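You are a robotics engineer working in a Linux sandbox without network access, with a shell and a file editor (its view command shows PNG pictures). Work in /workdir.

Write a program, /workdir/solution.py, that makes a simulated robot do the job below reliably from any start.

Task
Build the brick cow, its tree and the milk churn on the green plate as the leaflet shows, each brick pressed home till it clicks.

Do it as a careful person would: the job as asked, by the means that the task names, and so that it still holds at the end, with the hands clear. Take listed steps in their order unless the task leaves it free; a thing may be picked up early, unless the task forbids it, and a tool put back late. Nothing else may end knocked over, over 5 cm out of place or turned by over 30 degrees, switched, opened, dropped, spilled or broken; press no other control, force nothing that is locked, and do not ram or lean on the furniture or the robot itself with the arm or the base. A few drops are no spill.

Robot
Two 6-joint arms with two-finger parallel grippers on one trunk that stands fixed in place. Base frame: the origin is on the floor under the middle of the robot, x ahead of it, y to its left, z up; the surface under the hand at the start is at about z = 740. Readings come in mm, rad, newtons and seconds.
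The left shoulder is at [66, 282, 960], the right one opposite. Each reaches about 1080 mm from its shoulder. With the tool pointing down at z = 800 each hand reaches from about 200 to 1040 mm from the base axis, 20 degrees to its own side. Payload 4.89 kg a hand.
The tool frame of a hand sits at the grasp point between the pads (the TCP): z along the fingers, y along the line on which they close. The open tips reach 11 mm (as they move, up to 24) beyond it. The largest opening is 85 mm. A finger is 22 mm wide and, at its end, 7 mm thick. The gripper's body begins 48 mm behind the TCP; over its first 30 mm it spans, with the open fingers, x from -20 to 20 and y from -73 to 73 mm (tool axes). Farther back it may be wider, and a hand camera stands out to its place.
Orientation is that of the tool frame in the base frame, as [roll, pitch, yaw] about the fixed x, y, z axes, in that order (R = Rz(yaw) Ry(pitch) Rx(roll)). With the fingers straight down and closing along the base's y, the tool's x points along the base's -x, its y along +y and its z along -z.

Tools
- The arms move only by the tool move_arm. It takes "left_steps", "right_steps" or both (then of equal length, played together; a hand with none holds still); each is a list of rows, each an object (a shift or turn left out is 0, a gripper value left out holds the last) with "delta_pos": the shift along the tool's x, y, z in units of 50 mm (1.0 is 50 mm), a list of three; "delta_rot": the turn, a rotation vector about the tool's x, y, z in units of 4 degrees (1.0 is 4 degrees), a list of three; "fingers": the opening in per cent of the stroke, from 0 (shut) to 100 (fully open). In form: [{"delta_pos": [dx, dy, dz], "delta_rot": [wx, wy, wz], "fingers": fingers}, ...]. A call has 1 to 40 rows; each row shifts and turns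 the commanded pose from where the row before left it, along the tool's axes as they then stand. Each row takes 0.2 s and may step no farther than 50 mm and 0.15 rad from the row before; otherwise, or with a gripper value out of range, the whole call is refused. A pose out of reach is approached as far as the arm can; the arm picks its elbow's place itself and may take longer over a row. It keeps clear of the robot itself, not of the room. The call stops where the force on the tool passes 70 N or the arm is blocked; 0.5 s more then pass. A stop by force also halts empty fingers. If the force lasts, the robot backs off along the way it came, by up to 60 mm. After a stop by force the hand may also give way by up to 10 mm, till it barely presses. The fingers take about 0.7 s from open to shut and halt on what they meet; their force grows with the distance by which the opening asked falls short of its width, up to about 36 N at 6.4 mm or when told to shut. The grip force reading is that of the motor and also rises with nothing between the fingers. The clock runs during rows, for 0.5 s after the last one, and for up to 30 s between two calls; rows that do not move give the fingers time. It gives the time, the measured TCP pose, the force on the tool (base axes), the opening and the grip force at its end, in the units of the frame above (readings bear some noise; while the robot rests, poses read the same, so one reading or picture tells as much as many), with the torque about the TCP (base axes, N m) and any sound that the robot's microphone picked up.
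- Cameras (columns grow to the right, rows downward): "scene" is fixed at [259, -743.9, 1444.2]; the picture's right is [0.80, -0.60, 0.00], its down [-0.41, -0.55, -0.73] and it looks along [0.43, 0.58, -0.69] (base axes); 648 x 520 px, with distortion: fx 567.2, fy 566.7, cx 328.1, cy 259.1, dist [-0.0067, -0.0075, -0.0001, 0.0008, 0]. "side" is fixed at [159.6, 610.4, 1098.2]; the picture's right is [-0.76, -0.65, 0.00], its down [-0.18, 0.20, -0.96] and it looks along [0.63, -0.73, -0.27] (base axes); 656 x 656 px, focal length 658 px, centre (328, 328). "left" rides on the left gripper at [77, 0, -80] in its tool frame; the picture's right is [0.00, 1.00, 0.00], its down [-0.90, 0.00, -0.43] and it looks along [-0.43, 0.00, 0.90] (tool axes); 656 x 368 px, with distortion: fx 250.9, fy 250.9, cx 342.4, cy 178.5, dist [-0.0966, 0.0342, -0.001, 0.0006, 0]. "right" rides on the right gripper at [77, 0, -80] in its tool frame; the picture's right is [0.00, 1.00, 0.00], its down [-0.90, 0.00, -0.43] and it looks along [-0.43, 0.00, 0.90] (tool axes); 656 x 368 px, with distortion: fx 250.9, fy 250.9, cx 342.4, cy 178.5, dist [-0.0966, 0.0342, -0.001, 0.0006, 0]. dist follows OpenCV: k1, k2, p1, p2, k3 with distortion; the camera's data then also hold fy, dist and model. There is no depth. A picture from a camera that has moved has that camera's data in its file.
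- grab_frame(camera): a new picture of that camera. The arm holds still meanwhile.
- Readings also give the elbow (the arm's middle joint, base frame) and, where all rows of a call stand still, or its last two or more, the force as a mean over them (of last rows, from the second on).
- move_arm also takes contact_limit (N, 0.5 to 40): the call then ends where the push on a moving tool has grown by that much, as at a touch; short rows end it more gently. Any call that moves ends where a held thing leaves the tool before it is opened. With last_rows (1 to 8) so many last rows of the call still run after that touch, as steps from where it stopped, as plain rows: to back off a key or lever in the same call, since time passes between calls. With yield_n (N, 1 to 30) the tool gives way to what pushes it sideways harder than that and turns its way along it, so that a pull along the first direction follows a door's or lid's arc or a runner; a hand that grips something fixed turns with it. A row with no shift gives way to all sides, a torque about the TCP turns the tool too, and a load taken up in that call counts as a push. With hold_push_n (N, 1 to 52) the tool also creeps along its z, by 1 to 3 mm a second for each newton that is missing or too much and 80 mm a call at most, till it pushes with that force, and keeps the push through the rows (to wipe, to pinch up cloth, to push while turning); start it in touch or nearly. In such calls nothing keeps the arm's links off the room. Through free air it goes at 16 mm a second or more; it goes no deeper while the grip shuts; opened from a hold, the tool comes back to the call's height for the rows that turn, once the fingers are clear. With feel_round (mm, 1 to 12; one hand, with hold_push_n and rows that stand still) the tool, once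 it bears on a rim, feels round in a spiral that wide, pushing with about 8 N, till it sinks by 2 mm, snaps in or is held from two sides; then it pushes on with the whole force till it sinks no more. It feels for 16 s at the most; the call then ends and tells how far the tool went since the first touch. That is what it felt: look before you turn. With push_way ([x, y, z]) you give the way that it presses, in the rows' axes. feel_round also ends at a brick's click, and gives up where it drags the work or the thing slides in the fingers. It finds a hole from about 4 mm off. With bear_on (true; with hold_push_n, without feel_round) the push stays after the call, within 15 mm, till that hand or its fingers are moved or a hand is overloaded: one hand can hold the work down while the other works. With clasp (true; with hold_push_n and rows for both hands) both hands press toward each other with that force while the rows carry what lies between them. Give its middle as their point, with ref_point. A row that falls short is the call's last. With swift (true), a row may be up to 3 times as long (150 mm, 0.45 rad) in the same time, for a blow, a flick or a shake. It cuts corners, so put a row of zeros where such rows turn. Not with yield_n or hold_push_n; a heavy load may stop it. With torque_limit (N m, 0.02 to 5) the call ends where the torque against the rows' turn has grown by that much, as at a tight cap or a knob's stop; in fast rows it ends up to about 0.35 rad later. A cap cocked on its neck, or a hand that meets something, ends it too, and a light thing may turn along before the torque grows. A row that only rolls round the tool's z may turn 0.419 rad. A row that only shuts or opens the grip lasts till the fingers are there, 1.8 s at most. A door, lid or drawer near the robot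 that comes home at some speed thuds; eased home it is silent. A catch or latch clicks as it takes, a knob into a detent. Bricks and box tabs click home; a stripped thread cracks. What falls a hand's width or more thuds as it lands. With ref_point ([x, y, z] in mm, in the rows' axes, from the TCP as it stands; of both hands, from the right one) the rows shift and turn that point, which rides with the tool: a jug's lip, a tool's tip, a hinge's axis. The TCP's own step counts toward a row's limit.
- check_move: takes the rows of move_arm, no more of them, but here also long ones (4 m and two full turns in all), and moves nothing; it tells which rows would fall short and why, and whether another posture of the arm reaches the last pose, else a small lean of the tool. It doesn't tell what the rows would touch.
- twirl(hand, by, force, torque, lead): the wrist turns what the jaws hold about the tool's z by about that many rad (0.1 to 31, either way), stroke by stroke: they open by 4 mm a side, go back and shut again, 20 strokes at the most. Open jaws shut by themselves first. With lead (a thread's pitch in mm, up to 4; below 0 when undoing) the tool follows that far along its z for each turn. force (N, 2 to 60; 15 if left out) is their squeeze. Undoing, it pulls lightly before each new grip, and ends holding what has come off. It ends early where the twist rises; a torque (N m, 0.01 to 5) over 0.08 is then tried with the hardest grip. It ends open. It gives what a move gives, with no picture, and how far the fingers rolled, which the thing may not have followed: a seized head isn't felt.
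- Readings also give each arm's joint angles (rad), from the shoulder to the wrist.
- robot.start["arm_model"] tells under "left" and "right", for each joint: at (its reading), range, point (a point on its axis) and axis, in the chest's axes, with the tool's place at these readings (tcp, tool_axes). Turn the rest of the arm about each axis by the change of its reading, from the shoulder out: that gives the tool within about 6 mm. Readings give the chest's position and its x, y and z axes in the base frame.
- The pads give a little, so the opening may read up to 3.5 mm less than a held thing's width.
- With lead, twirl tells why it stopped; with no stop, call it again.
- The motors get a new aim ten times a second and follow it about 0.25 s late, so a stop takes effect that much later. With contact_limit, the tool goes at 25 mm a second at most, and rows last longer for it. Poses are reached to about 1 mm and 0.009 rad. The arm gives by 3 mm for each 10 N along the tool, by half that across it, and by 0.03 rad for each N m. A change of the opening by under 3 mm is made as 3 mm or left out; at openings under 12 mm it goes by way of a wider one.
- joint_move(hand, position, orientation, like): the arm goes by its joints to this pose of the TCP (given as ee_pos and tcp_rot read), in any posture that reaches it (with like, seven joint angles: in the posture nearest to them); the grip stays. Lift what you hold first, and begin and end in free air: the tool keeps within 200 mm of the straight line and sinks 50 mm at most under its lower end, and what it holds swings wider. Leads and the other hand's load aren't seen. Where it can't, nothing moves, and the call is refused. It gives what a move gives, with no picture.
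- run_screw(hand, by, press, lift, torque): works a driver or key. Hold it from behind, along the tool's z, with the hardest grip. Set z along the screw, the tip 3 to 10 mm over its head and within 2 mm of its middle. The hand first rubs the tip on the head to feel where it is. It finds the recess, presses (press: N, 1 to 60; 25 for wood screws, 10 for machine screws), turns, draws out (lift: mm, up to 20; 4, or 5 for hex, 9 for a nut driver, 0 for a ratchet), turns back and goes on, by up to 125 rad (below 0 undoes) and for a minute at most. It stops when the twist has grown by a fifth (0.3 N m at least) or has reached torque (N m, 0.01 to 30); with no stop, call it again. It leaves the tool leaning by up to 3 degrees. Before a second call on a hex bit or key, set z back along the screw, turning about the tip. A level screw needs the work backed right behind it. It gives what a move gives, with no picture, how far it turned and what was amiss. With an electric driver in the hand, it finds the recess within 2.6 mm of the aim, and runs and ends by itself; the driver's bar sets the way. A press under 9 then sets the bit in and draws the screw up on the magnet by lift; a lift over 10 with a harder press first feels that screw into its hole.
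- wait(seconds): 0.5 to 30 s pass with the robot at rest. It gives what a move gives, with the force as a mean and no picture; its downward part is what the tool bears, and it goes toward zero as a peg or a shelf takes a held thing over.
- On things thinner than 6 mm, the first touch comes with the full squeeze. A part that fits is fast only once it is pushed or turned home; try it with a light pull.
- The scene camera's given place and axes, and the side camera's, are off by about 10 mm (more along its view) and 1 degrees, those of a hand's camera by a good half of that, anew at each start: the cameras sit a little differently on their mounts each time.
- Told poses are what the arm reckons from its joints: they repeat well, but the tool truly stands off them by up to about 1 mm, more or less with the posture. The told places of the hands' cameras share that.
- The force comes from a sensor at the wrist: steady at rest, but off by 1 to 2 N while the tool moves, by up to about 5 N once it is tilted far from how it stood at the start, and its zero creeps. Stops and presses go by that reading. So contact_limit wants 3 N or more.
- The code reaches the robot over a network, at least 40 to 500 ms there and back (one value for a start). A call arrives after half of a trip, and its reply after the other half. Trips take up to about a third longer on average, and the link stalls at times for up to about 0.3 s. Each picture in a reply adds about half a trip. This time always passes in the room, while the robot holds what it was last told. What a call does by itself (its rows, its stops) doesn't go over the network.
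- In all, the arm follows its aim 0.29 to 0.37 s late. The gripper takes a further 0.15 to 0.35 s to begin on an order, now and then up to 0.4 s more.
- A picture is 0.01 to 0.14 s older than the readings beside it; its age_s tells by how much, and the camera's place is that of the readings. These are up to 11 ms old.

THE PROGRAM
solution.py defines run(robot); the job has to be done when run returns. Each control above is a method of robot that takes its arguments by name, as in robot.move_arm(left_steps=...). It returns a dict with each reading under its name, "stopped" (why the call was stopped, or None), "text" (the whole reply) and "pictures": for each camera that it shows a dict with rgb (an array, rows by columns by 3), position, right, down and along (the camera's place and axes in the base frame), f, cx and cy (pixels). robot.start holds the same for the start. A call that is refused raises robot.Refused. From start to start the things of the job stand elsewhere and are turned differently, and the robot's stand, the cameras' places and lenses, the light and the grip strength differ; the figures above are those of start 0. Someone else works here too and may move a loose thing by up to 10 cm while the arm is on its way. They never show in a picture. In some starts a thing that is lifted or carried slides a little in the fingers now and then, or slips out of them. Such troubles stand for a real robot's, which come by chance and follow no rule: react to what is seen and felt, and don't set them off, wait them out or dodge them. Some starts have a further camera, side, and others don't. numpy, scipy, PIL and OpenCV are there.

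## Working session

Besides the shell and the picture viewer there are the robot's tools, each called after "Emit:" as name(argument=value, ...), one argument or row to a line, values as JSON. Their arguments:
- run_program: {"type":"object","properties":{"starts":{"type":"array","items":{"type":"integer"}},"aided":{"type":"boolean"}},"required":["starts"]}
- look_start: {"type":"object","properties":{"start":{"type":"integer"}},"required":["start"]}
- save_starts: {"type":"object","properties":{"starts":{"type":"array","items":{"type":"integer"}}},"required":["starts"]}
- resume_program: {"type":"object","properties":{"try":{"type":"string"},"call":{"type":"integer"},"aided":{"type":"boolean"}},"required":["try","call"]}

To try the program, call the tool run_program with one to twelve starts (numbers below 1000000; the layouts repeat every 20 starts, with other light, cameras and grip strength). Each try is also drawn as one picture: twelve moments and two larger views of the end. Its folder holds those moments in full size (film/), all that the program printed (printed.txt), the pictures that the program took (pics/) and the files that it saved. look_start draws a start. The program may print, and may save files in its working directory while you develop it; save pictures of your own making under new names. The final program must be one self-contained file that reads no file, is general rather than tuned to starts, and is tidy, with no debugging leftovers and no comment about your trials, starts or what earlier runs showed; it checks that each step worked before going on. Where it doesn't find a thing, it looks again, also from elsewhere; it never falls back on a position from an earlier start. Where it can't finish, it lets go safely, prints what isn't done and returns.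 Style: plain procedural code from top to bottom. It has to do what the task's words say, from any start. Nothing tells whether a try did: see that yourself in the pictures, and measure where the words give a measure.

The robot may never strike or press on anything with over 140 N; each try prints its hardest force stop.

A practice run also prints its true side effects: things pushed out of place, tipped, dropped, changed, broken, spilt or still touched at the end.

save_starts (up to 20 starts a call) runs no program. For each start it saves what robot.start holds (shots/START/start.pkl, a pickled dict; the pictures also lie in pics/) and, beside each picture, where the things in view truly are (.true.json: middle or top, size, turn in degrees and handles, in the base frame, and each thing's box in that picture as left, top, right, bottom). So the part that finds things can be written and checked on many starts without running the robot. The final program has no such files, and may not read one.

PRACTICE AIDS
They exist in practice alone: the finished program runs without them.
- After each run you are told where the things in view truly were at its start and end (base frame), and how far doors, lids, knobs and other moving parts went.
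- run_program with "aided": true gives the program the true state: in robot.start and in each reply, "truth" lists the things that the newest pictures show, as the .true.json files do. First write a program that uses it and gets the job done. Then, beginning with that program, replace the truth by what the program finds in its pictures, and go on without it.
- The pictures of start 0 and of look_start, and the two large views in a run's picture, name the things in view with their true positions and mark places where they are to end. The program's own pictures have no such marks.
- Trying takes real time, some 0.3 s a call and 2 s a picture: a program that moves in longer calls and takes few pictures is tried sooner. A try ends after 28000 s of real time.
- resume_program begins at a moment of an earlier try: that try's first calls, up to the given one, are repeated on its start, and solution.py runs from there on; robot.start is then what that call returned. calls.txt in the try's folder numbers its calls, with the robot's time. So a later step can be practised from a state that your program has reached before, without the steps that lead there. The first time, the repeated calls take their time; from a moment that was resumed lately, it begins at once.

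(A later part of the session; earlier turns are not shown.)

```bash
cd /workdir && cat src/6_act.py
```

```text
# ---------------------------------------------------------------- handling a part

def viewpoints(hand, pose, skin, aheads=(40, 25, 10, -5), ups=(30, 45, 70, 100, 130)):
    """The poses above and ahead of a working pose from which the camera sees that place, the best first."""
    things = obstacles()
    for up, ahead in product(ups, aheads):
        there = raised(pose @ flat(-ahead, 0, 0), up)
        above = raised(pose, there[2, 3] - pose[2, 3])
        if reachable(hand, there) and all(clearance(one, skin, things) > 8 for one in [above] + between(hand, above, there, 15)):
            yield there


def sight_part(plan, opening):
    """Looks at the part from close by and corrects its pose. False if it isn't where it was."""
    hand, part, kind = plan['hand'], plan['part'], plan['part']['kind']
    length = half_size(kind).max()
    pose = part['pose'] @ plan['grasp']['pose']
    aheads = [ahead for ahead in (55, 40, 25, 10, -5) if ahead < 88 - length]
    there = next(viewpoints(hand, pose, hand_skin(opening), aheads, (45, 65, 90, 120, 160)), drawn_in(hand, raised(pose, 160)))
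    if not travel(hand, there, opening):
        return False
    view = masked(look(hand), [(other, pose) for other, pose in built_parts() if pose[2, 3] + KINDS[other][4] > part['pose'][2, 3]])
    yaws = heading(part['pose']) + np.linspace(-1, 1, 9) * (5 / length if length > 10 else 0)
    _, share, pose = scan([view], kind, square_round(part['pose'][:2, 3], 22), part['pose'][2, 3], yaws)
    six, agreed = fit(view, [(kind, pose)], pose, (3, 3, 0.6, 0, 0, 0.1 * (length > 10)))
    trace('sight', kind, 'scan', share, 'fit', agreed, 'moved', deg6(inv(part['pose']) @ pose @ nudge(six))[[0, 1, 2, 5]])  # DEV
    upright = holes_seen([view], kind, pose) > holes_seen([view], kind, pose @ stance(0, 0, KINDS[kind][4] + STUD_HEIGHT))
    if share < 0.35 or agreed < 0.4 or not upright or np.hypot(*(pose - part['pose'])[:2, 3]) > 9:
        return False
    part['pose'] = pose @ nudge(six)
    return True


def grip_seen(view, held, slack):
    """How the held part seems to have moved about the pinch, and how well it agrees with the picture."""
    pose = view['tool'] @ held['grip']
    return fit(view, [(held['kind'], pose)], pose @ held['pinch'], slack, (4, 3, 2, 1.5, 1.5))


def shift_grip(held, six):
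    held['grip'] = held['grip'] @ held['pinch'] @ nudge(six) @ inv(held['pinch'])


def pick(plan):
    """Takes the part. False, with the hand open and above the table, if that fails."""
    hand, part, grasp = plan['hand'], plan['part'], plan['grasp']
    kind, width, things = part['kind'], grasp['width'], obstacles(part)
    opening = width + next((more for more in (14, 10) if clearance(part['pose'] @ grasp['pose'], hand_skin(width + more), things) > 4), 7)
    if not sight_part(plan, opening):
        return False
    pose = part['pose'] @ grasp['pose']
    above = drawn_in(hand, raised(pose, max(state['aim'][hand][2, 3] - pose[2, 3], 28)))
    if not (move(hand, above, raised(pose, 26)) and move(hand, pose, step=5, contact_limit=5)):
        move(hand, above)
        return False
    held = {'hand': hand, 'kind': kind, 'width': width, 'pinch': grasp['pinch'], 'from': part['pose']}
    set_fingers(hand, 0)
    state['held'] = held
    if holding():
        view = look(hand)
        held['grip'] = inv(view['tool']) @ part['pose']
        off = six_of(inv(part['pose'] @ grasp['pinch']) @ view['tool'] @ inv(grasp['pose']) @ grasp['pinch'])
        round_one = KINDS[kind][1] == 'round'
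        shift_grip(held, off * (0, 1, 0, 0, 0, not round_one))
        held['slack'] = (3, 0.4, 0, 0, 0, 0.005 if not round_one else 0.1 * (width > 20))
        six, agreed = grip_seen(view, held, held['slack'])
        trace('gripped', reading(hand, 'gripper_width'), reading(hand, 'gripper_force'), 'off', deg6(nudge(off)), 'seen', deg6(nudge(six))[[0, 1, 5]], agreed, 'free', deg6(nudge(grip_seen(view, held, (3, .4, 3, 0, .1, .005))[0]))[[0, 2, 4]])  # DEV
        if agreed > 0.3 and abs(six[0]) < 2.5:
            shift_grip(held, six * (0, 1, 0, 0, 0, 1))
            held['bias'], held['agreed'] = six[0], agreed
            state['loose'] = [other for other in state['loose'] if other is not part]
            move(hand, drawn_in(hand, raised(pose, 32)), step=16)
            return True
    state['held'] = None
    set_fingers(hand, opening)
    move(hand, above)
    return False


def check_grip(view):
    """Whether the part still sits in the fingers as it was taken."""
    held = state['held']
    six, agreed = grip_seen(view, held, held['slack'])
    trace('held', 'dx', six[0] - held['bias'], deg6(nudge(six))[[1, 5]], agreed, 'free', deg6(nudge(grip_seen(view, held, (3, .4, 3, 0, .1, .005))[0]))[[0, 2, 4]])  # DEV
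    shift, share = {'yellow': (1.7, 0.3), 'black': (1.2, 0.6)}.get(KINDS[held['kind']][0], (0.6, 0.6))
    if min(abs(six[0] - held['bias']), abs(six[0])) > shift or agreed < share * held['agreed']:
        return False
    shift_grip(held, six * (0, 0.5, 0, 0, 0, 0.5))
    return True


def let_go():
    """Opens the fingers a little and lifts them off the part."""
    held, state['held'] = state['held'], None
    set_fingers(held['hand'], held['width'] + 7)
    move(held['hand'], drawn_in(held['hand'], raised(state['aim'][held['hand']], 32)), step=16)


def set_down(spot):
    """Stands the held part on the table. Where something lies on that spot, it keeps hold."""
    held = state['held']
    hand, pose = held['hand'], spot @ inv(held['grip'])
    if not (travel(hand, drawn_in(hand, raised(pose, 45))) and holding()):
        return
    move(hand, raised(pose, -2), step=4, contact_limit=4, pressing=True)
    trace('set down', deg6(inv(pose) @ tool(hand)), np.array(reading(hand, 'wrist_force')))  # DEV
    state['aim'][hand] = tool(hand)
    if tool(hand)[2, 3] > pose[2, 3] + 10:
        move(hand, drawn_in(hand, raised(pose, 45)))
    elif holding():
        let_go()
        if spot[2, 2] > 0.999:
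            state['loose'].append({'kind': held['kind'], 'pose': spot})


def spare_spot():
    """Another free spot on the table for the held part, near the hand and within its reach."""
    held = state['held']
    pose = tool(held['hand']) @ held['grip']
    pose[2, 3] -= carry(pose, hull_points(held['kind']))[:, 2].min()
    spots = [flat(*spot[:2] - pose[:2, 3], spot[2]) @ pose for spot in free_spots(held, pose[:2, 3])
             if np.hypot(*spot[:2] - pose[:2, 3]) > 50]
    return next((spot for spot in spots if strain(held['hand'], spot @ inv(held['grip'])) < np.inf), held['from'])


def put_away(spot):
    """Frees the hand: puts its part on this spot of the table or, failing that, on another. False if the part has slipped out."""
    for attempt in range(3):
        if holding():
            set_down(spare_spot() if attempt or spot is None else spot)
    if state['held'] is None:
        return True
    let_go()
    return False


def sight_plate(view):
    """Measures the plate's pose anew. False if it isn't where it was."""
    plate, bare = state['plate'], masked(view, built_parts())
    bare['seen'] *= view['seen']
    yaws = heading(plate) + np.radians([-1.5, 0, 1.5])
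    rough = scan([bare], PLATE, square_round(plate[:2, 3], 4), plate[2, 3], yaws)[2]
    plate = flat(*(rough - plate)[:2, 3], 0) @ plate @ flat(0, 0, 0, heading(rough) - heading(plate))
    parts = [(PLATE, plate)] + [(kind, plate @ pose) for kind, pose in state['built']]
    six, agreed = fit(view, parts, plate, (3, 3, 1, 0.003, 0.003, 0.03))
    trace('plate', deg6(inv(state['plate']) @ plate @ nudge(six)), 'fit', agreed)  # DEV
    state['plate lost'] = agreed < 0.5 or not rim_agrees(bare, plate @ nudge(six))
    if not state['plate lost']:
        state['plate'] = plate @ nudge(six)
    return not state['plate lost']


def seat_viewpoint(seat, studs):
    """The pose from which the camera best sees the seat's studs past the held part."""
    held = state['held']
    hand, pose = held['hand'], state['plate'] @ seat @ inv(held['grip'])
    holes = carry(state['plate'] @ seat, studs + (0, 0, STUD_HEIGHT))

    def shown(there):
        eye = (there @ state['mount'][hand])[:3, 3]
        return min(in_sight(holes, eye, [(held['kind'], there @ held['grip'])] + built_parts()).sum(), 4)

    return max(viewpoints(hand, pose, hand_skin(held['width'], held)), key=shown, default=drawn_in(hand, raised(pose, 130)))


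def sight_seat(view, seat):
    """The seat's pose as the studs round it show it; None if the plate isn't there."""
    held = state['held']
    view = masked(view, [(held['kind'], view['tool'] @ held['grip'])])
    if not sight_plate(view):
        return None
    pose, parts = state['plate'] @ seat, [(PLATE, state['plate'])] + built_parts()
    within = np.linalg.norm(half_size(held['kind'])) + 14
    six, agreed = fit(view, parts, pose, (0.4, 0.4, 0, 0, 0, 0.003), (2, 1.5, 1.5), within)
    trace('seat', deg6(nudge(six))[[0, 1, 5]], agreed)  # DEV
    return pose @ nudge(six)


def away_from_neighbours(kind, seat):
    """The direction, in the seat's frame, that leads away from a brick which the part will touch at its side."""
    for other, pose in state['built']:
        there = (inv(seat) @ pose)[:3, 3]
        if abs(there[2]) < 1 and outside(other, carry(inv(pose) @ seat, np.c_[top_outline(kind)[0], 0 * top_outline(kind)[0][:, 0]])).min() < 1:
            return -there[:2] / np.linalg.norm(there[:2])
    return np.zeros(2)


def line_up(pose, away, studs):
    """Brings the held part to rest just over its studs and lightly against its neighbour. Gives that pose, or None.

    Each approach is a step big enough for the arm to make, and is repeated till it ends close enough."""
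    held = state['held']
    hand, to_tool = held['hand'], inv(held['grip'])
    aside = pose @ flat(*3.5 * away, 10.5, 0.022) @ to_tool
    if not move(hand, raised(aside, max(state['aim'][hand][2, 3] - aside[2, 3], 3))):
        return None
    pose = pose @ flat(*-0.2 * away, 0)
    for _ in range(8):
        if not (move(hand, aside, step=10, contact_limit=6) and move(hand, raised(pose, HOVER) @ to_tool) and holding()):
            return None
        off = (carry(inv(pose) @ tool(hand) @ held['grip'], studs) - studs)[:, :2]
        shove = min(off.mean(0) @ away, 0) * away
        pose = pose @ flat(*shove, 0)
        trace('hover', deg6(inv(pose) @ tool(hand) @ held['grip']), np.linalg.norm(off - shove, axis=1).max(), np.linalg.norm(shove))  # DEV
        if np.linalg.norm(off - shove, axis=1).max() < 0.4:
            break
    return pose


def unseated():
    """How many of the parts that count as built have not clicked, or have popped off since."""
    return len(state['built']) - state['heard']['click'] + state['heard']['pop']


def press(hand, force, allowed, lean=None):
    """From the hover, pushes down in small steps up to the force, or till no more joints than allowed are open; then eases off.

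    Gives the height left over the seat. On a part that juts out the push has a lean, and ends if it levers a joint open."""
    idle, start, heard = reading(hand, 'wrist_force')[2], state['aim'][hand], dict(state['heard'])
    zero = np.array(reading(hand, 'wrist_force'))  # DEV
    for depth in np.arange(HOVER - 1, 40, 2):
        aside = np.zeros(2) if lean is None else lean * min(depth - 5, 8)
        moved = move(hand, flat(*aside, -depth) @ start, pressing=True, step=2.5)
        push, sunk = reading(hand, 'wrist_force')[2] - idle, start[2, 3] - tool(hand)[2, 3]
        levered = lean is not None and state['heard']['pop'] > heard['pop']
        trace(' press', depth, 'h', HOVER - sunk, 'F', push, 'side', (np.array(reading(hand, 'wrist_force')) - zero) @ state['plate'][:3, :2], 'xy', (tool(hand) - start)[:3, 3] @ state['plate'][:3, :2])  # DEV
        most = force if sunk > HOVER - ENTERED else min(force, 26)
        if unseated() <= allowed or levered or not moved or push > most or sunk > HOVER + 2.5:
            break
    if unseated() > allowed:
        move(hand, raised(start, -min(sunk, HOVER)), pressing=True)
    if unseated() <= allowed:
        move(hand, raised(start, -max(sunk - 0.3, HOVER - 1)), pressing=True)
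    return HOVER - sunk


def push_down(top, force, allowed, lean=None):
    """Presses with the shut fingertips on the studs at this pose of the plate's frame. Gives what press gives, or 0."""
    plan = pressing_plan(state['plate'] @ top)
    if plan is None:
        return 0
    hand, on_plate = plan['hand'], inv(state['plate']) @ plan['pose']
    set_fingers(hand, 0)
    there = next(viewpoints(hand, plan['pose'], hand_skin(0)), None)
    if there is not None and travel(hand, there):
        sight_plate(look(hand))
    pose = state['plate'] @ on_plate
    if not (travel(hand, raised(pose, HOVER + 6)) and move(hand, raised(pose, HOVER))):
        return 0
    height = press(hand, force, allowed, lean)
    move(hand, drawn_in(hand, raised(pose, HOVER + 15)))
    return height


def firm_up(allowed):
    """Presses on top of each stack, the newest first, as long as more joints than allowed are open."""
    for foot in [seat for _, seat in state['built'][::-1] if seat[2, 3] < BRICK]:
        if unseated() > allowed:
            level = max(seat[2, 3] + KINDS[kind][4] for kind, seat in state['built'] if outside(kind, (inv(seat) @ foot)[:2, 3]) < 0)
            push_down(flat(*foot[:2, 3], level + STUD_HEIGHT), 30, allowed)
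            trace('!firm up', state['heard'], unseated())  # DEV


def seat_part(seat, offset):
    """Carries the held part to its seat and presses it home, aiming off by the offset. True once it is on its studs.

    A part that may have entered is never lifted, as the plate would come with it: it is pressed again from above.
    The nose and the horns jut out beyond the legs; the press on the nose leans towards them."""
    held = state['held']
    hand, kind = held['hand'], held['kind']
    studs = studs_under(kind, seat, state['built'])
    if not (travel(hand, seat_viewpoint(seat, studs)) and holding()):
        return False
    view, away = look(hand), away_from_neighbours(kind, seat)
    pose = sight_seat(view, seat) if check_grip(view) else None
    if pose is not None:
        pose = line_up(pose @ flat(*held['pinch'][:2, :2] @ offset, 0), away, studs)
    if pose is None:
        return False
    lean = -0.2 * pose[:2, :2] @ away if KINDS[kind][1] == 'slope' or len(studs) == 1 else None
    heard, before, force = dict(state['heard']), unseated(), 6 + 2.8 * len(studs)
    height = press(hand, force, before - 1, lean)
    if state['heard'] == heard and len(studs) == 1 and height > ENTERED:
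        trace('!no click', kind)  # DEV
        state['misses'] += 1
        return False
    let_go()
    state['built'].append((kind, seat))
    top = seat @ flat(*np.minimum(studs.mean(0)[:2], studs_of(kind).max(0)), KINDS[kind][4] + STUD_HEIGHT)
    for attempt, times in enumerate((1.4, 1.9, 1.9)):
        if attempt == 2 or (lean is not None and state['heard']['pop'] > heard['pop']):
            firm_up(before)
        if unseated() <= before:
            return True
        trace('!no click', kind)  # DEV
        height = push_down(top, times * force, before, lean)
        if abs(height) > (ENTERED if attempt else 3):
            break
    if unseated() <= before or abs(height) < ENTERED:
        return True
    trace('!no click from above', kind)  # DEV
    state['misses'] += 1
    state['built'].pop()
    state['loose'].append({'kind': kind, 'pose': raised(state['plate'] @ seat, STUD_HEIGHT)})
    return False
```

```bash
cd /workdir && cat src/7_fallen.py src/8_main.py
```

```text
# ---------------------------------------------------------------- parts that have fallen

def rays_of(view):
    """For each pixel, its line of sight in the camera's frame, one unit deep."""
    if view['hand'] not in state['rays']:
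        lens = np.array([[view['focal'][0], 0, view['centre'][0]], [0, view['focal'][1], view['centre'][1]], [0, 0, 1]])
        spots = np.float32(np.dstack(np.indices(view['colour'].shape)[::-1]))
        rays = cv2.undistortPoints(spots.reshape(-1, 1, 2), lens, view['dist']).reshape(spots.shape)
        state['rays'][view['hand']] = np.dstack([rays, np.ones(rays.shape[:2])])
    return state['rays'][view['hand']]


def votes_for(view, kind):
    """For each pixel: 1 where the part's colour shows and nothing known accounts for it, -1 where the part isn't, else 0."""
    colour, known = KINDS[kind][0], [thing for thing in obstacles() if thing[0] != PLATE]
    camera = camera_of(view)
    rays = rays_of(view) @ camera[:3, :3].T
    ends = camera[:3, 3] + rays * (state['table'] - camera[2, 3]) / np.minimum(rays[..., 2:], -0.01)
    before_leaflet = ends[..., 0] < cv2.erode(state['foot'][None], np.ones((1, 101)))[0, cell_of(ends)[1]]
    shows = painted(view, colour) * masked(view, [thing for thing in known if KINDS[thing[0]][0] == colour])['seen']
    shows = cv2.morphologyEx(shows * (before_leaflet | (colour != 'pale')), cv2.MORPH_OPEN, np.ones((3, 3)))
    return shows - (painted(view, 'table') + painted(view, 'green')) * masked(view, known)['seen']


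def best_voted(views, kind, *boxes):
    """The votes of the point in these boxes that most views agree to lie in the part, and that point."""
    pictures, best = [votes_for(view, kind) for view in views], []
    for low, high in boxes:
        low = np.maximum(low, (GRID_X[0], GRID_Y[0], state['table'] + 4))
        grid = np.stack(np.meshgrid(*(np.arange(a, b, 4.0) for a, b in zip(low, high)), indexing='ij'), -1)
        rows = grid.reshape(len(grid), -1, 3)
        votes = sum(sample(picture, pixels(view, carry(inv(camera_of(view)), rows))) for view, picture in zip(views, pictures))
        votes = votes * state['search area'][cell_of(rows)]
        votes = gaussian_filter(votes.reshape(grid.shape[:3]), (1.5, 1.5, 1), mode='nearest') - 0.004 * (grid[..., 2] - state['table'])
        best.append((votes.max(), grid.reshape(-1, 3)[votes.argmax()]))
    return max(best, key=lambda one: one[0])


def extents(view, kind, middle):
    """How far the part's patch in a picture reaches in each of 24 directions, and whether it surely ends there."""
    votes, local = votes_for(view, kind), carry(inv(camera_of(view)), middle)
    _, labels = cv2.connectedComponents(cv2.morphologyEx(np.uint8(votes > 0), cv2.MORPH_CLOSE, np.ones((5, 5))))
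    near = sample(labels.astype(np.float32), pixels(view, local + box_skin((-6, -6, 0), (6, 6, 0), 2))[None].round()).astype(int)
    if not near.any():
        return None
    patch = labels == np.bincount(near[near > 0]).argmax()
    rays = rays_of(view)[patch, :2] @ circle(24).T
    unsure = cv2.dilate(cv2.morphologyEx(np.uint8((votes == 0) & ~patch), cv2.MORPH_OPEN, np.ones((4, 4))), np.ones((9, 9)))
    return rays.max(0), unsure[patch][rays.argmax(0)] == 0


def holes_seen(views, kind, pose):
    """Above 0 if holes show where this pose has them, below 0 if they don't, and 0 if no view faces them.

    The underside of a part with a single stud counts as one wide hole."""
    studs, total = studs_of(kind), 0
    faces = [(flat(0, 0, KINDS[kind][4] + STUD_HEIGHT), 1)] + [(stance(0, 0, 0), 1.8)] * (len(studs) == 1)
    for face, size in faces:
        steps, turned = size * np.arange(-50, 51), [{**view, 'tool': inv(pose @ face) @ view['tool']} for view in views]
        holes = from_above(turned, steps, steps, 0, lambda view, uv: stud_layer(view, uv) - 0.45)[0]
        shifts = np.int32(square_round(np.array([50, 50]), 3 if size == 1 else 1))
        yaws = np.arange(0, 1.6, 0.1) if KINDS[kind][1] == 'round' else (-0.04, 0, 0.04)
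        total += max(holes[tuple((shifts[:, None] + np.int32(np.round(studs @ flat(0, 0, 0, yaw)[:2, :2]))).T)].mean(0).max()
                     for yaw in yaws)
    return total


def lying_pose(views, kind, middle):
    """Fits the part's outline to the views, starting from each face that it could lie on. Gives the pose and its misfit."""
    found = [(view, *one) for view in views for one in [extents(view, kind, middle)] if one is not None]
    if len(found) < 3:
        return None, np.inf
    cameras = np.array([inv(camera_of(view)) for view, _, _ in found])
    reaches, sure = (np.array([one[i] for one in found]) for i in (1, 2))
    sure = sure * (0.4 if KINDS[kind][0] == 'pale' else 1.0)
    centre, ways = flat(0, 0, -KINDS[kind][4] / 2), circle(24).T
    points = np.c_[carry(centre, hull_points(kind)), np.ones(len(hull_points(kind)))]
    tops = [place[2, 3] + KINDS[other][4] for other, place in obstacles() if outside(other, carry(inv(place), middle)) < 0]
    floor = max([state['table']] + [top + STUD_HEIGHT for top in tops if top < middle[2]])

    def misses(six, start):
        local = points @ (cameras @ start @ nudge(six)).transpose(0, 2, 1)
        miss = (((local[..., :2] / local[..., 2:3]) @ ways).max(1) - reaches) * local[..., 2].mean(1, keepdims=True)
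        miss = np.sign(miss) * np.sqrt(np.log1p((miss / 1.5) ** 2) * np.where(miss > 0, sure, 1) / len(found))
        pose = start @ nudge(six)
        return np.r_[miss.ravel(), (pose - start)[2] * (2, 2, 2, 0.08)]

    faces = [(0, 0), (90, 0), (0, -90), (180, 0)] + [(-90, 0), (0, 135)] * (KINDS[kind][1] == 'slope')
    fits = []
    for face in faces:
        for yaw in range(0, round(np.degrees(symmetry(kind))) if face in ((0, 0), (180, 0)) else 360, 45):
            start = frame(middle, Rotation.from_euler('xyz', (*face, yaw), degrees=True))
            start[2, 3] += floor - (points @ start[2]).min()
            best = least_squares(misses, np.zeros(6), args=(start,), x_scale=(1, 1, 1, 0.05, 0.05, 0.05), max_nfev=25, ftol=1e-3)
            fits.append((2 * best.cost, start @ nudge(best.x) @ centre))
    least = min(misfit for misfit, _ in fits)
    fits = [(misfit - 12 * holes_seen(views, kind, pose), misfit, pose) for misfit, pose in fits if misfit < least + 6]
    state['fits'] = fits  # DEV
    _, misfit, pose = min(fits, key=lambda one: one[0])
    return pose, misfit


def standing(views, colour, middle):
    """The part of this colour that plainly stands upright on the table at a point, or None."""
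    kinds = dict.fromkeys(kind for kind, *_ in LEAFLET[len(state['built']):] if KINDS[kind][0] == colour)
    tries = [(*scan(views, kind, square_round(middle, int(half_size(kind).max()) - 4), state['table']), kind) for kind in kinds]
    _, share, pose, kind = max(tries, key=lambda one: one[0])
    return {'kind': kind, 'pose': pose} if share > 0.6 and has_room(kind, pose) else None


def find_fallen(views, kind, hint):
    """Finds a part that may lie any way up, on the table or on other things, and looks at it from all round. Else None.

    Where the views don't show it clearly, it is sought at the hint. What stands there may prove to be of another kind."""
    plate = state['plate'][:3, 3]
    votes, middle = best_voted(views, kind, ((0, GRID_Y[0], 0), (GRID_X[-1], GRID_Y[-1], plate[2] + 40)),
                               (plate - 130, (*plate[:2] + 130, survey_height() - 50)))
    trace('!voted', kind, middle, votes)  # DEV
    middle = middle if votes > 1 else hint
    if middle is None:
        return None
    sides = [(0, 0, 160)] + [(yaw, 0.6, 160) for yaw in (2.3, 1.15, 0, -1.15, -2.3)]
    close = views_of(hand_for(middle[:2]), middle, sides)
    views = close + sorted(views, key=lambda view: np.linalg.norm(camera_of(view)[:3, 3] - middle))[:6]
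    votes, middle = best_voted(views, kind, (middle - 40, middle + 40))
    upright = standing(close, KINDS[kind][0], middle)
    if upright is not None:
        trace('!standing', kind, upright['kind'], upright['pose'][:2, 3])  # DEV
        return upright
    pose, misfit = lying_pose(views, kind, middle)
    trace('!lying', kind, middle, votes, 'misfit', misfit, *([] if pose is None else ['centre', carry(pose, np.array([0, 0, KINDS[kind][4] / 2 + 2.25])), 'up', pose[:3, 2], 'x', pose[:3, 0]]))  # DEV
    if votes < 1 or misfit > 50:
        return None
    if pose[2, 2] > 0.99 and pose[2, 3] < state['table'] + 3 and has_room(kind, pose):
        pose = scan(close, kind, square_round(pose[:2, 3], 4), state['table'])[2]
    return {'kind': kind, 'pose': pose}


def turns_to_go(kind, down):
    """How many more times a part has to be turned over once it has settled, and the angle through which it settles."""
    half = np.r_[half_size(kind), KINDS[kind][4] / 2]
    axis = np.argmax(abs(down) / half)
    if axis == 2:
        turns = 0 if down[2] < 0 else 2
    elif KINDS[kind][1] == 'slope':
        turns = 1 if axis == 0 and down[0] < 0 else 2
    else:
        turns = 1 if half[1 - axis] < 35 else 2
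    return turns, np.arccos(min(abs(down[axis]), 1))


def pinches_of(part):
    """The ways to close the fingers on a lying part, square to its faces or not: a cost, the pinch's frame and the width."""
    kind, pose = part['kind'], part['pose']
    hull, is_round = hull_points(kind), KINDS[kind][1] == 'round'
    level = flat(0, 0, 0, np.arctan2(pose[2, 1], pose[2, 0]) * is_round)
    turns = [(0, level @ nudge(np.r_[0, 0, 0, axis] * np.pi / 2)) for axis in ((0, 0, 0), (0, 0, 1), (1, 0, 0))]
    askew = 0 if is_round and abs(pose[2, 2]) > 0.95 else 25
    turns += [(askew, inv(pose) @ flat(*pose[:3, 3], yaw)) for yaw in np.arange(8) * np.pi / 8]
    pinches = []
    for cost, turn in turns:
        points = carry(inv(turn), hull)
        middle, sizes = (points.min(0) + points.max(0)) / 2, np.ptp(points, axis=0)
        pinches += [(cost + 0.05 * abs(offset), turn @ flat(*middle + (offset, 0, 0)), sizes[1])
                    for offset in (0, 16, -16, 32, -32) if offset == 0 or abs(offset) < sizes[0] / 2 - 10]
    return pinches


def righting_ways(part):
    """The grasps of a lying part, each with a cost, a tilt for letting it go and the width; the best first."""
    tilts, ways = np.radians(np.arange(-45, 46, 15)), []
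    for (cost, pinch, width), side, tilt in product(pinches_of(part), (0, np.pi), tilts):
        up = (part['pose'] @ pinch)[2, :3]
        grasp = pinch @ nudge([0, 0, 0, 0, np.arctan2(up[0], up[2]), 0]) @ stance(0, 0, 0, side, tilt)
        if width < 70 and abs(up[1]) < 0.65 and (part['pose'] @ grasp)[2, 2] < -0.66:
            for release in tilts:
                turns, settling = turns_to_go(part['kind'], -(stance(0, 0, 0, 0, release) @ inv(grasp))[2, :3])
                more = 30 * turns + 25 * settling + 3 * tilt ** 2 + 3 * release ** 2 + 10 * up[1] ** 2 + 0.04 * width
                ways += [(cost + more, grasp, release, width)] if settling < 0.9 else []
    return sorted(ways, key=lambda way: way[0])


def righting_plan(part):
    """The best way to take a lying part and put it on a free spot of the table, upright or nearer to it; or None."""
    things, hull = obstacles(), hull_points(part['kind'])
    spots = free_spots(part, part['pose'][:2, 3])[:90:6]
    for _, grasp, release, width in righting_ways(part):
        for back in range(0, 13, 2):
            pose = grasp @ flat(0, 0, 8 - fingertip(width) - back)
            pick, place = part['pose'] @ pose, stance(0, 0, 0, 0, release)
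            place = raised(place, -carry(place @ inv(pose), hull)[:, 2].min())
            hands = [hand for hand in sorted(SIDE, key=lambda hand: strain(hand, pick)) if strain(hand, pick) < np.inf]
            if not hands or carry(inv(pose), hull)[:, 2].min() < -42 or carry(place, hand_skin(width))[:, 2].min() < 2:
                continue
            if max(crowding(pick @ flat(0, 0, -away), width + 4, things) for away in (0, 15, 30)) == np.inf:
                continue
            for hand, spot, turn in product(hands, spots, (0, 0.8, -0.8, 1.6, -1.6, 2.4, -2.4)):
                there = flat(*spot, heading(pick) + turn) @ place
                if strain(hand, there) < 1.5 and crowding(there, width + 4, things) < 1.5:
                    return {'hand': hand, 'pose': pose, 'width': width, 'spot': there @ inv(pose)}
            break
    return None


def stand_up(part):
    """Takes a lying part to a free spot, turning it towards upright. Gives the point where its middle should then be."""
    plan, middle = righting_plan(part), np.array([0, 0, KINDS[part['kind']][4] / 2])
    if plan is None:
        trace('!no righting plan')  # DEV
        return carry(part['pose'], middle)
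    hand, width, pose = plan['hand'], plan['width'], part['pose'] @ plan['pose']
    trace('!righting', hand, 'width', width, 'approach', pose[:3, 2], 'release', (plan['spot'] @ plan['pose'])[:3, 2], 'up', plan['spot'][:3, 2], 'at', plan['spot'][:3, 3])  # DEV
    opening = next((width + more for more in (22, 16) if crowding(pose, width + more - 7, obstacles()) < np.inf), width + 11)
    near = drawn_in(hand, pose @ flat(0, 0, -32))
    above = drawn_in(hand, raised(near, 50))
    if travel(hand, above, opening) and move(hand, near):
        move(hand, pose, step=5, contact_limit=4)
        trace('reached', deg6(inv(pose) @ tool(hand)))  # DEV
        if np.linalg.norm((tool(hand) - pose)[:3, 3]) < 5 and set_fingers(hand, 0) > 5:
            trace('pinched', reading(hand, 'gripper_width'))  # DEV
            state['held'] = {'hand': hand, 'kind': part['kind'], 'width': reading(hand, 'gripper_width'),
                             'grip': inv(plan['pose']), 'from': part['pose']}
            move(hand, near, step=10)
            put_away(plan['spot'])
        else:
            set_fingers(hand, opening)
            move(hand, near, step=10)
    move(hand, drawn_in(hand, raised(state['aim'][hand], 50)))
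    return carry(min(part['pose'], plan['spot'], key=lambda place: np.hypot(*(place - tool(hand))[:2, 3])), middle)


def account_for_all(views):
    """Finds each part that the last stocktaking left missing, in its views or in further ones, and stands it up."""
    shifts, hints = [50, 0], {}
    for _ in range(10):
        part = next(filter(None, (find_fallen(views, kind, hints.pop(kind, None)) for kind in dict.fromkeys(missing()))), None)
        if part is None and not (missing() and shifts):
            return
        if part is None:
            views = survey(shifts.pop())
        elif part['kind'] not in missing():
            views, state['loose'] = survey(), [part]
        elif part['pose'][2, 3] == state['table']:
            state['loose'].append(part)
            continue
        else:
            hints[part['kind']] = stand_up(part)
            if outside(PLATE, (inv(state['plate']) @ part['pose'])[:2, 3]) < 50:
                find_plate()
            views = views_round(hints[part['kind']][:2])
        take_stock(views)


def search(xy, doubted=None):
    """Takes stock round a spot and accounts for all parts. One that still seems to stand where it was doubted gets a closer look."""
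    trace('!search', xy)  # DEV
    views = views_round(xy)
    take_stock(views)
    if doubted is not None:
        state['loose'] = [part for part in state['loose'] if np.hypot(*(part['pose'] - doubted['pose'])[:2, 3]) > 8]
    account_for_all(views)


# ---------------------------------------------------------------- the job

def add_part(step):
    """Does one step of the leaflet. True once its part is home."""
    kind, seat = step[0], seat_of(step)
    state['misses'], state['failed'] = 0, []
    for attempt in range(14):
        plan = plan_step(kind, seat)
        if plan is None:
            trace('!no plan', kind)  # DEV
            views = survey()
            take_stock(views)
            account_for_all(views)
            plan = plan_step(kind, seat)
        if plan is None:
            return False
        hand, origin = plan['hand'], plan['part']['pose']
        trace('PLAN', len(state['built']), kind, plan['hand'], 'relay %s' % plan['spot'][:2, 3] if 'spot' in plan else 'direct', plan['cost'], 'at', origin[:2, 3], 'grasp', deg6(plan['grasp']['pinch'])[[0, 1, 5]], 'tilt', np.degrees(np.arcsin((inv(plan['grasp']['pinch']) @ plan['grasp']['pose'])[0, 2])))  # DEV
        if not pick(plan):
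            state['failed'].append((hand, origin @ plan['grasp']['pose']))
            search(origin[:2, 3], plan['part'])
            continue
        if 'seat' in plan:
            if seat_part(plan['seat'], OFFSETS[state['misses'] % len(OFFSETS)]):
                return True
            if holding():
                trace('!put back', kind)  # DEV
                state['failed'].append((hand, state['plate'] @ plan['seat'] @ plan['grasp']['pose']))
        spot = plan.get('spot', origin if origin[2, 3] < state['table'] + 3 else None)
        dropped = state['held'] is not None and not put_away(spot)
        if state.pop('plate lost', False):
            views = find_plate()
            if views is None:
                return False
            take_stock(views)
            account_for_all(views)
        elif dropped:
            trace('!dropped', kind)  # DEV
            search(tool(hand)[:2, 3])
        elif attempt % 4 == 3:
            search(origin[:2, 3], plan['part'])
    return False


def build():
    views = get_ready()
    if views is not None:
        state['plate'] = min(state['plate'], state['plate'] @ flat(0, 0, 0, np.pi), key=building_cost)
        account_for_all(views)
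        for step in LEAFLET:
            if not add_part(step):
                break
        firm_up(0)


def run(robot):
    state.clear()
    state.update({'robot': robot, 'reply': robot.start, 'busy': None, 'held': None, 'skins': {}, 'rays': {},
                  'heard': {'click': 0, 'pop': 0},
                  'mount': {hand: CAMERA_MOUNT for hand in SIDE}, 'wood': {hand: np.float32([0.17, -0.4, 5.1]) for hand in SIDE},
                  'table': TABLE_GUESS, 'foot': np.full(len(GRID_Y), 2 * GRID_X[-1]),
                  'plate': None, 'built': [], 'loose': [], 'failed': []})
    state['aim'] = {hand: tool(hand) for hand in SIDE}
    home = tool('right')
    try:
        build()
    except robot.Refused as refusal:
        print('The robot refused a move:', refusal)
        state['aim'] = {hand: tool(hand) for hand in SIDE}
        if state['held'] is not None:
            put_away(None)
    travel('right', home)
    undone = [step[0] for step in LEAFLET[len(state['built']):]]
    if unseated() > 0:
        undone.append('a joint that has not clicked home')
    print('Not done: ' + ', '.join(undone) if undone else 'The cow, the tree and the churn are built.')
```

```bash
cd /workdir && cat src/3_see.py
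```

```text
# ---------------------------------------------------------------- pictures

# Log colour against the bare table: red over green, blue over green and brightness, each with its spread.
TINTS = {
    'table': ((0.02, -0.02, -0.15), (0.07, 0.085, 0.45)),
    'pale': ((-0.09, 0.29, -0.15), (0.07, 0.08, 0.45)),
    'black': ((-0.02, 0.20, -1.90), (0.10, 0.14, 0.35)),
    'brown': ((0.43, -0.30, -1.30), (0.12, 0.17, 0.35)),
    'red': ((1.45, 0.07, -1.20), (0.30, 0.20, 0.40)),
    'pink': ((0.35, 0.42, -0.10), (0.14, 0.12, 0.35)),
    'yellow': ((0.32, -1.25, -0.80), (0.13, 0.35, 0.40)),
    'lime': ((-0.33, -1.25, -0.70), (0.10, 0.35, 0.40)),
    'green': ((-1.30, -0.58, -1.20), (0.28, 0.20, 0.45)),
}


def tint_of(rgb):
    logs = np.log(cv2.GaussianBlur(rgb, (0, 0), 1.0) + 12)
    return np.dstack([logs[..., 0] - logs[..., 1], logs[..., 2] - logs[..., 1], logs.mean(-1)])


def look(hand):
    """Takes a picture and keeps with it the pose of the tool and the colour class of each pixel."""
    picture = state['robot'].grab_frame(camera=hand)['pictures'][hand]
    axes = np.array([picture['right'], picture['down'], picture['along']]).T
    rgb = picture['rgb'].astype(np.float32)
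    tint = tint_of(rgb)
    wood = tint[(abs(tint[..., 0] - 0.17) < 0.17) & (abs(tint[..., 1] + 0.42) < 0.25) & (tint[..., 2] > 4)]
    if len(wood) > 3000:
        state['wood'][hand] = np.median(wood[wood[:, 2] >= np.median(wood[:, 2])], axis=0)
    tint -= state['wood'][hand]
    misfit = [(((tint - np.float32(mean)) / np.float32(spread)) ** 2).sum(-1) + 2 * np.log(np.prod(spread))
              for mean, spread in TINTS.values()]
    view = {'hand': hand, 'opening': reading(hand, 'gripper_width'),
            'tool': frame(reading(hand, 'ee_pos'), Rotation.from_matrix(axes @ CAMERA_MOUNT[:3, :3].T)),
            'image': cv2.GaussianBlur(16 * np.sqrt(rgb + 4), (0, 0), 0.6), 'colour': np.uint8(np.argmin(misfit, axis=0)),
            'focal': np.array([picture['f'], picture.get('fy', picture['f'])]),
            'centre': np.array([picture['cx'], picture['cy']]), 'dist': np.array(picture.get('dist', np.zeros(5)))}
    return masked(view)


def camera_of(view):
    return view['tool'] @ state['mount'][view['hand']]


def pixels(view, points):
    """Where points of the camera's own frame fall in the picture."""
    depth = np.maximum(points[..., 2], 1e-3)
    x, y = np.clip(points[..., 0] / depth, -2, 2), np.clip(points[..., 1] / depth, -2, 2)
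    k1, k2, p1, p2, k3 = view['dist']
    r = x * x + y * y
    radial = 1 + r * (k1 + r * (k2 + r * k3))
    bent = [x * radial + 2 * p1 * x * y + p2 * (r + 2 * x * x), y * radial + p1 * (r + 2 * y * y) + 2 * p2 * x * y]
    return np.stack(bent, -1) * view['focal'] + view['centre']


def sample(image, uv):
    uv = uv.astype(np.float32)
    return cv2.remap(image, uv[..., 0], uv[..., 1], cv2.INTER_LINEAR)


def covered(view, bodies):
    """The pixels that these convex bodies cover, each given by its corners."""
    mask = np.zeros(view['colour'].shape, np.uint8)
    for corners in bodies:
        points = carry(inv(camera_of(view)), (corners[:, None] + corners[None]).reshape(-1, 3) / 2)
        if points[:, 2].min() > 0:
            cv2.fillConvexPoly(mask, cv2.convexHull(pixels(view, points).round().astype(np.int32)), 1)
    return mask


def masked(view, parts=()):
    """The view, with all that the gripper and these parts cover marked as unseen."""
    boxes = [carry(view['tool'], box_corners(*box)) for box in gripper_boxes(view['opening'])[:7]]
    mask = 1 - covered(view, boxes + [part_corners(*part) for part in parts])
    return {**view, 'seen': cv2.erode(mask, np.ones((5, 5), np.uint8), borderValue=0).astype(np.float32)}


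def painted(view, colour):
    return (view['colour'] == list(TINTS).index(colour)).astype(np.float32)


def from_above(views, xs, ys, z, layers):
    """Resamples each view on a level grid; gives the mean of layers(view, uv), the nearest views counting most."""
    grid = np.stack(np.meshgrid(xs, ys, [z], indexing='ij'), -1)[:, :, 0]
    total, weights = 0.0, np.zeros(grid.shape[:2], np.float32)
    for view in views:
        camera = camera_of(view)
        steep = (camera[2, 3] - z) / np.linalg.norm(grid - camera[:3, 3], axis=-1)
        if steep.max() > 0.6:
            uv = pixels(view, carry(inv(camera), grid))
            weight = (sample(view['seen'], uv) > 0.99) * np.maximum(steep - 0.55, 0) ** 2
            if weight.any():
                total = total + layers(view, uv) * weight[..., None]
                weights += weight
    return (total / np.maximum(weights, 1e-9)[..., None]).astype(np.float32), weights


# ---------------------------------------------------------------- finding parts

def stud_layer(view, uv):
    """How much each spot looks like a bright ring round a dark hole, from -1 to 1."""
    grey = sample(view['image'], uv).mean(-1)
    radius = np.hypot(*np.mgrid[-4:5, -4:5])
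    disc = (radius < 4.3) / np.float32((radius < 4.3).sum())
    ring = np.tanh(radius - HOLE_RADIUS)
    ring -= (ring * disc).sum()
    ring /= np.sqrt((ring ** 2 * disc).sum())
    variance = cv2.filter2D(grey ** 2, -1, disc) - cv2.filter2D(grey, -1, disc) ** 2
    return (cv2.filter2D(grey, -1, ring * disc) / np.sqrt(np.maximum(variance, 0) + 6))[..., None]


def top_layers(view, uv, colour):
    """The edges' direction as cosine and sine of its double, and 1 or -1 for having the colour or not."""
    image = sample(view['image'], uv)
    gx, gy = np.gradient(image, axis=(0, 1))
    strength = (gx * gx + gy * gy).sum(-1) + 60
    return np.dstack([(gx * gx - gy * gy).sum(-1) / strength, 2 * (gx * gy).sum(-1) / strength,
                      2 * sample(painted(view, colour), uv) - 1])


def filling(views, kind, pose):
    """How many more of the pixels in a part's outline show its colour than the bare table."""
    return sum(((painted(view, KINDS[kind][0]) - painted(view, 'table')) * view['seen']
                * covered(view, [carry(pose, hull_points(kind))])).sum() for view in views)


def scan(views, kind, places, z, yaws=None):
    """Tries an upright part at each place and yaw. Gives the best one's merit, its share of full evidence and its pose.

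    A slope's top looks the same both ways round, so its outline decides that."""
    colour, shape, _, _, height = KINDS[kind]
    reach = np.linalg.norm(half_size(kind))
    if yaws is None:
        yaws = np.arange(0, symmetry(kind), 2.5 / reach)
    low = np.floor(places.min(0) - reach - 12)
    xs, ys = (np.arange(a, b + reach + 12) for a, b in zip(low, places.max(0)))
    holes = from_above(views, xs, ys, z + height + STUD_HEIGHT, lambda view, uv: stud_layer(view, uv) - 0.25)[0]
    tops = from_above(views, xs, ys, z + height, lambda view, uv: top_layers(view, uv, colour))[0]
    if tops.shape[-1] < 3:
        return 0.0, 0.0, flat(*places[0], z)
    holes, (cosine, sine, dye) = holes.ravel(), tops.reshape(-1, 3).T.copy()
    studs, (rim, normals) = studs_of(kind), top_outline(kind)
    face = (studs_of(kind, True)[:, None] + 6 * circle(4)).reshape(-1, 2)
    face = face[outside(kind, face) < -1]
    index = np.round(places - low).astype(int) @ [len(ys), 1]
    best = (-np.inf, None)
    for yaw in yaws:
        turn = flat(0, 0, 0, yaw)[:2, :2].T
        at_studs, at_rim, at_face = (index[:, None] + np.round(points @ turn).astype(int) @ [len(ys), 1]
                                     for points in (studs, rim, face))
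        double = 2 * (np.arctan2(normals[:, 1], normals[:, 0]) + yaw)
        score = 2 * holes[at_studs].sum(1) + 0.12 * dye[at_face].sum(1)
        score += 0.08 * (cosine[at_rim] @ np.cos(double) + sine[at_rim] @ np.sin(double) - 0.35 * len(rim))
        if score.max() > best[0]:
            best = (score.max(), flat(*places[score.argmax()], z, yaw))
    share = max(best[0], 0) / (1.5 * len(studs) + 0.12 * len(face) + 0.052 * len(rim))
    if shape == 'slope':
        return best[0] * share, share, max(best[1], best[1] @ flat(-PITCH, 0, 0, np.pi), key=lambda pose: filling(views, kind, pose))
    return best[0] * share, share, best[1]


def square_round(xy, span):
    steps = np.arange(-span, span + 1)
    return np.round(xy[:2]) + np.stack(np.meshgrid(steps, steps), -1).reshape(-1, 2)


def edge_model(kind, pose=np.eye(4)):
    """A part's stud holes and top outline as rows of point, outward normal and 1 for a hole."""
    studs, height = studs_of(kind), KINDS[kind][4]
    ring = circle(8 if kind == PLATE else 16)
    rows = [(*(stud + HOLE_RADIUS * n), height + STUD_HEIGHT, *n, 0, 1) for stud in studs for n in ring]
    rows = np.array(rows + [(*point, height, *n, 0, 0) for point, n in zip(*top_outline(kind))])
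    return np.c_[carry(pose, rows[:, :3]), rows[:, 3:6] @ pose[:3, :3].T, rows[:, 6]]


def in_sight(model, eye, parts):
    """Which points of an edge model no body or stud of the parts hides from the eye."""
    free = np.ones(len(model), bool)
    for kind, pose in parts:
        points, height = carry(inv(pose), model[:, :3]), KINDS[kind][4]
        rays = carry(inv(pose), eye) - points
        rays /= np.maximum(rays[:, 2:], 1e-3)
        for level in np.linspace(0, height, 6):
            rise = level - points[:, 2:]
            free &= (rise[:, 0] < 0.5) | (outside(kind, points + rise * rays) > 2)
        for level in height + STUD_HEIGHT * np.array([0.01, 0.5, 1]):
            rise = level - points[:, 2:]
            gaps = np.linalg.norm((points + rise * rays)[:, None, :2] - studs_of(kind), axis=-1).min(1)
            free &= (rise[:, 0] < 0.01) | (gaps > STUD_RADIUS + 1)
    return free


def find_edges(view, model, pose, reach):
    """Seeks each model point's edge along its normal. Gives the spots, the normals in the picture and the strengths."""
    points, normals, hole = model[:, :3], model[:, 3:6], model[:, 6:] > 0
    uv = pixels(view, carry(pose, points))
    along = pixels(view, carry(pose, points + 0.1 * np.cross([0, 0, 1], normals))) - uv
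    across = np.c_[-along[:, 1], along[:, 0]] / np.maximum(np.linalg.norm(along, axis=1, keepdims=True), 1e-9)
    steps = np.arange(-reach - 1, reach + 1.01, 0.5)
    profile = sample(view['image'], uv[:, None] + steps[:, None] * across[:, None])
    slope, steps = profile[:, 2:] - profile[:, :-2], steps[2:-2]
    slope = np.where(hole, slope.sum(-1) / np.sqrt(3), np.linalg.norm(slope, axis=-1))
    before, here, after = slope[:, :-2], slope[:, 1:-1], slope[:, 2:]
    peaks = ((here >= before) & (here > after)) * here
    best = (np.arange(len(uv)), np.argmax(peaks * np.exp(-0.5 * (steps / reach) ** 2), axis=1))
    offset = steps[best[1]] + 0.25 * (before - after)[best] / np.minimum((before - 2 * here + after)[best], -1e-6)
    seen = sample(view['seen'], uv[None])[0] > 0.99
    return uv + offset[:, None] * across, across, np.where(peaks[best] > 2, peaks[best], 0) * seen, seen


def fit(view, parts, pivot, slack, reaches=(3, 2, 1.5, 1.5), within=np.inf):
    """Moves the parts as one till their edges lie on the picture's, by about the slack of each of the pivot's six axes.

    Gives that move about the pivot, and the share of the visible points that found their edge.
    Two further unknowns take up how much the blur widens holes and outlines."""
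    parts = [(kind, inv(pivot) @ pose) for kind, pose in parts]
    start = inv(camera_of(view)) @ pivot
    model = np.vstack([edge_model(*part) for part in parts])
    model = model[np.linalg.norm(model[:, :3], axis=1) < within]
    model = model[in_sight(model, inv(start)[:3, 3], parts)]
    unknowns, widening = np.zeros(8), np.array([model[:, 6], 1 - model[:, 6]])
    if len(model) < 8:
        return unknowns[:6], 0.0
    hold = np.diag(0.5 / np.maximum([*slack, 0.3, 0.3], 1e-7) ** 2)
    for reach in reaches:
        spots, across, strength, seen = find_edges(view, model, start @ nudge(unknowns), reach)
        for _ in range(3):
            miss, *moved = [((pixels(view, carry(start @ nudge(unknowns + step), model[:, :3])) - spots) * across).sum(1)
                            for step in 1e-4 * np.eye(7, 8, -1)]
            slopes = np.vstack([(np.array(moved) - miss) / 1e-4, widening])
            miss += unknowns[6:] @ widening
            weighted = slopes * np.minimum(strength / 12, 1) / (1 + (4 * miss / reach) ** 2)
            unknowns -= np.linalg.solve(weighted @ slopes.T + hold, weighted @ miss + hold @ unknowns)
    return unknowns[:6], ((strength > 0) & (abs(miss) < 0.8)).sum() / max(seen.sum(), 20)


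def colour_layers(view, uv):
    return np.dstack([sample(painted(view, colour), uv) for colour in TINTS])


def colour_map(views):
    """The colour that most views give to each cell of the table's grid; -1 where none sees it."""
    shares, weights = from_above(views, GRID_X, GRID_Y, state['table'] + 12, colour_layers)
    return np.where(weights > 0, shares.argmax(-1), -1)


def patches(mask, least):
    """The cells of each connected patch of the grid that covers at least so many square mm, the largest first."""
    count, labels, stats, _ = cv2.connectedComponentsWithStats(np.uint8(mask))
    found = [np.nonzero(labels == k) for k in range(1, count) if 4 * stats[k, 4] >= least]
    return sorted((np.c_[GRID_X[i], GRID_Y[j]] for i, j in found), key=len, reverse=True)


def cell_of(xy):
    return np.searchsorted(GRID_X[:-1], xy[..., 0]), np.searchsorted(GRID_Y[:-1], xy[..., 1])


def plate_in(colours):
    """The rough pose of a green patch of the plate's size, or None."""
    for cells in patches(colours == list(TINTS).index('green'), 12000):
        middle, sides, angle = cv2.minAreaRect(np.float32(cells))
        if abs(np.sort(sides)[::-1] - 2 * half_size(PLATE)).max() < 25:
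            return flat(*middle, state['table'], np.radians(angle + 90 * (sides[1] > sides[0])))
    return None


def rim_agrees(view, plate):
    """Whether the plate's green ends where this pose says; the studs alone look the same one stud farther on."""
    points, normals = top_outline(PLATE)
    wrong = 0
    for colour, by in (('table', -9), ('green', 9)):
        uv = pixels(view, carry(inv(camera_of(view)) @ plate, np.c_[points + by * normals, np.full(len(points), 5)]))[None]
        wrong += ((sample(painted(view, colour), uv) > 0.5) & (sample(view['seen'], uv) > 0.99)).sum()
    trace('rim', wrong)  # DEV
    return wrong < 15


def leaflet_foot(colours):
    """For each y of the grid, the x at which the leaflet or the wall begins."""
    solid = np.uint8((colours > 0) & (colours != list(TINTS).index('brown')))
    cv2.fillConvexPoly(solid, cv2.convexHull(np.int32(cell_of(part_corners(PLATE, state['plate']))[::-1]).T.copy()), 0)
    solid = cv2.morphologyEx(solid, cv2.MORPH_CLOSE, np.ones((3, 3)))
    cv2.drawContours(solid, cv2.findContours(solid, cv2.RETR_EXTERNAL, cv2.CHAIN_APPROX_SIMPLE)[0], -1, 1, -1)
    foot = np.full(len(GRID_Y), 2 * GRID_X[-1])
    for cells in patches(cv2.morphologyEx(solid, cv2.MORPH_OPEN, np.ones((25, 25)), borderValue=0), 10000):
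        if np.ptp(cells[:, 1]) > 280 and cells[:, 0].mean() > state['plate'][0, 3]:
            np.minimum.at(foot, cell_of(cells)[1], cells[:, 0])
    return cv2.erode(foot[None], np.ones((1, 21)))[0]


def middles(kind, cells):
    """The spots, 1 mm apart, that lie deep enough in a patch to be the middle of such a part."""
    low = cells.min(0) - 6
    mask = np.zeros(np.int32(cells.max(0) - low + 7), np.uint8)
    mask[tuple(np.int32(cells - low).T)] = 1
    mask = cv2.morphologyEx(cv2.dilate(mask, np.ones((3, 3))), cv2.MORPH_CLOSE, np.ones((7, 7)))
    return low + np.argwhere(cv2.distanceTransform(mask, cv2.DIST_L2, 3) > 0.6 * half_size(kind).min())


def beyond(cells, kind, pose):
    """The cells that lie clear of an upright part."""
    return cells[outside(kind, carry(inv(pose), np.c_[cells, np.zeros(len(cells))])) > 6]


def readings_of(views, colour, cells):
    """Splits what is new in a patch into parts. For each, gives the merit and pose of every kind that it could be."""
    found = []
    for part in state['loose']:
        cells = beyond(cells, part['kind'], part['pose'])
    while len(cells) > 30:
        tries = {kind: scan(views, kind, places, state['table']) for kind in KINDS if KINDS[kind][0] == colour
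                 for places in [middles(kind, cells)] if len(places)}
        tries = {kind: (merit, pose) for kind, (merit, share, pose) in tries.items() if share > 0.3}
        if not tries:
            break
        best = max(tries, key=lambda kind: tries[kind][0])
        merit, pose = tries[best]
        found.append({kind: one for kind, one in tries.items()
                      if one[0] > 0.7 * merit and outside(best, (inv(pose) @ one[1])[:2, 3]) < 0})
        cells = beyond(cells, best, pose)
    return found


def has_room(kind, pose):
    """Whether a part that stands like this is clear of the plate and the other parts, so that it can't be leaning on them."""
    points = carry(pose, np.c_[top_outline(kind)[0], top_outline(kind)[0][:, 0] * 0])
    return all(outside(other, carry(inv(place), points)).min() > 3 for other, place in obstacles() if place[2, 3] < state['table'] + 3)


def still_there(views, part):
    yaws = heading(part['pose']) + np.array([-0.04, 0, 0.04])
    return scan(views, part['kind'], square_round(part['pose'][:2, 3], 2), part['pose'][2, 3], yaws)[1] > 0.45


def take_stock(views):
    """Renews the list of parts that stand upright on the table in the area that the views show well."""
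    views = [masked(view, built_parts()) for view in views]
    colours = colour_map(views)
    shown = cv2.erode(cv2.morphologyEx(np.uint8(colours >= 0), cv2.MORPH_CLOSE, np.ones((61, 61))), np.ones((35, 35))) > 0
    state['loose'] = [part for part in state['loose'] if not shown[cell_of(part['pose'][:2, 3])] or still_there(views, part)]
    found = []
    for index, colour in list(enumerate(TINTS))[1:-1]:
        mask = np.uint8((colours == index) & (GRID_X[:, None] < state['foot']))
        for cells in patches(cv2.morphologyEx(mask, cv2.MORPH_OPEN, np.ones((4, 4))), 120):
            if len(cells) < 2500 and shown[cell_of(cells.mean(0))]:
                found += readings_of(views, colour, cells)
    wanted = missing()
    merits = np.array([[one.get(kind, (0,))[0] for kind in wanted] for one in found]).reshape(len(found), len(wanted))
    for row, column in zip(*linear_sum_assignment(merits, maximize=True)):
        if merits[row, column] > 0 and has_room(wanted[column], found[row][wanted[column]][1]):
            state['loose'].append({'kind': wanted[column], 'pose': found[row][wanted[column]][1]})
    trace('stock', len(found), len(state['loose']), 'of', 20 - len(state['built']), missing())  # DEV
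```

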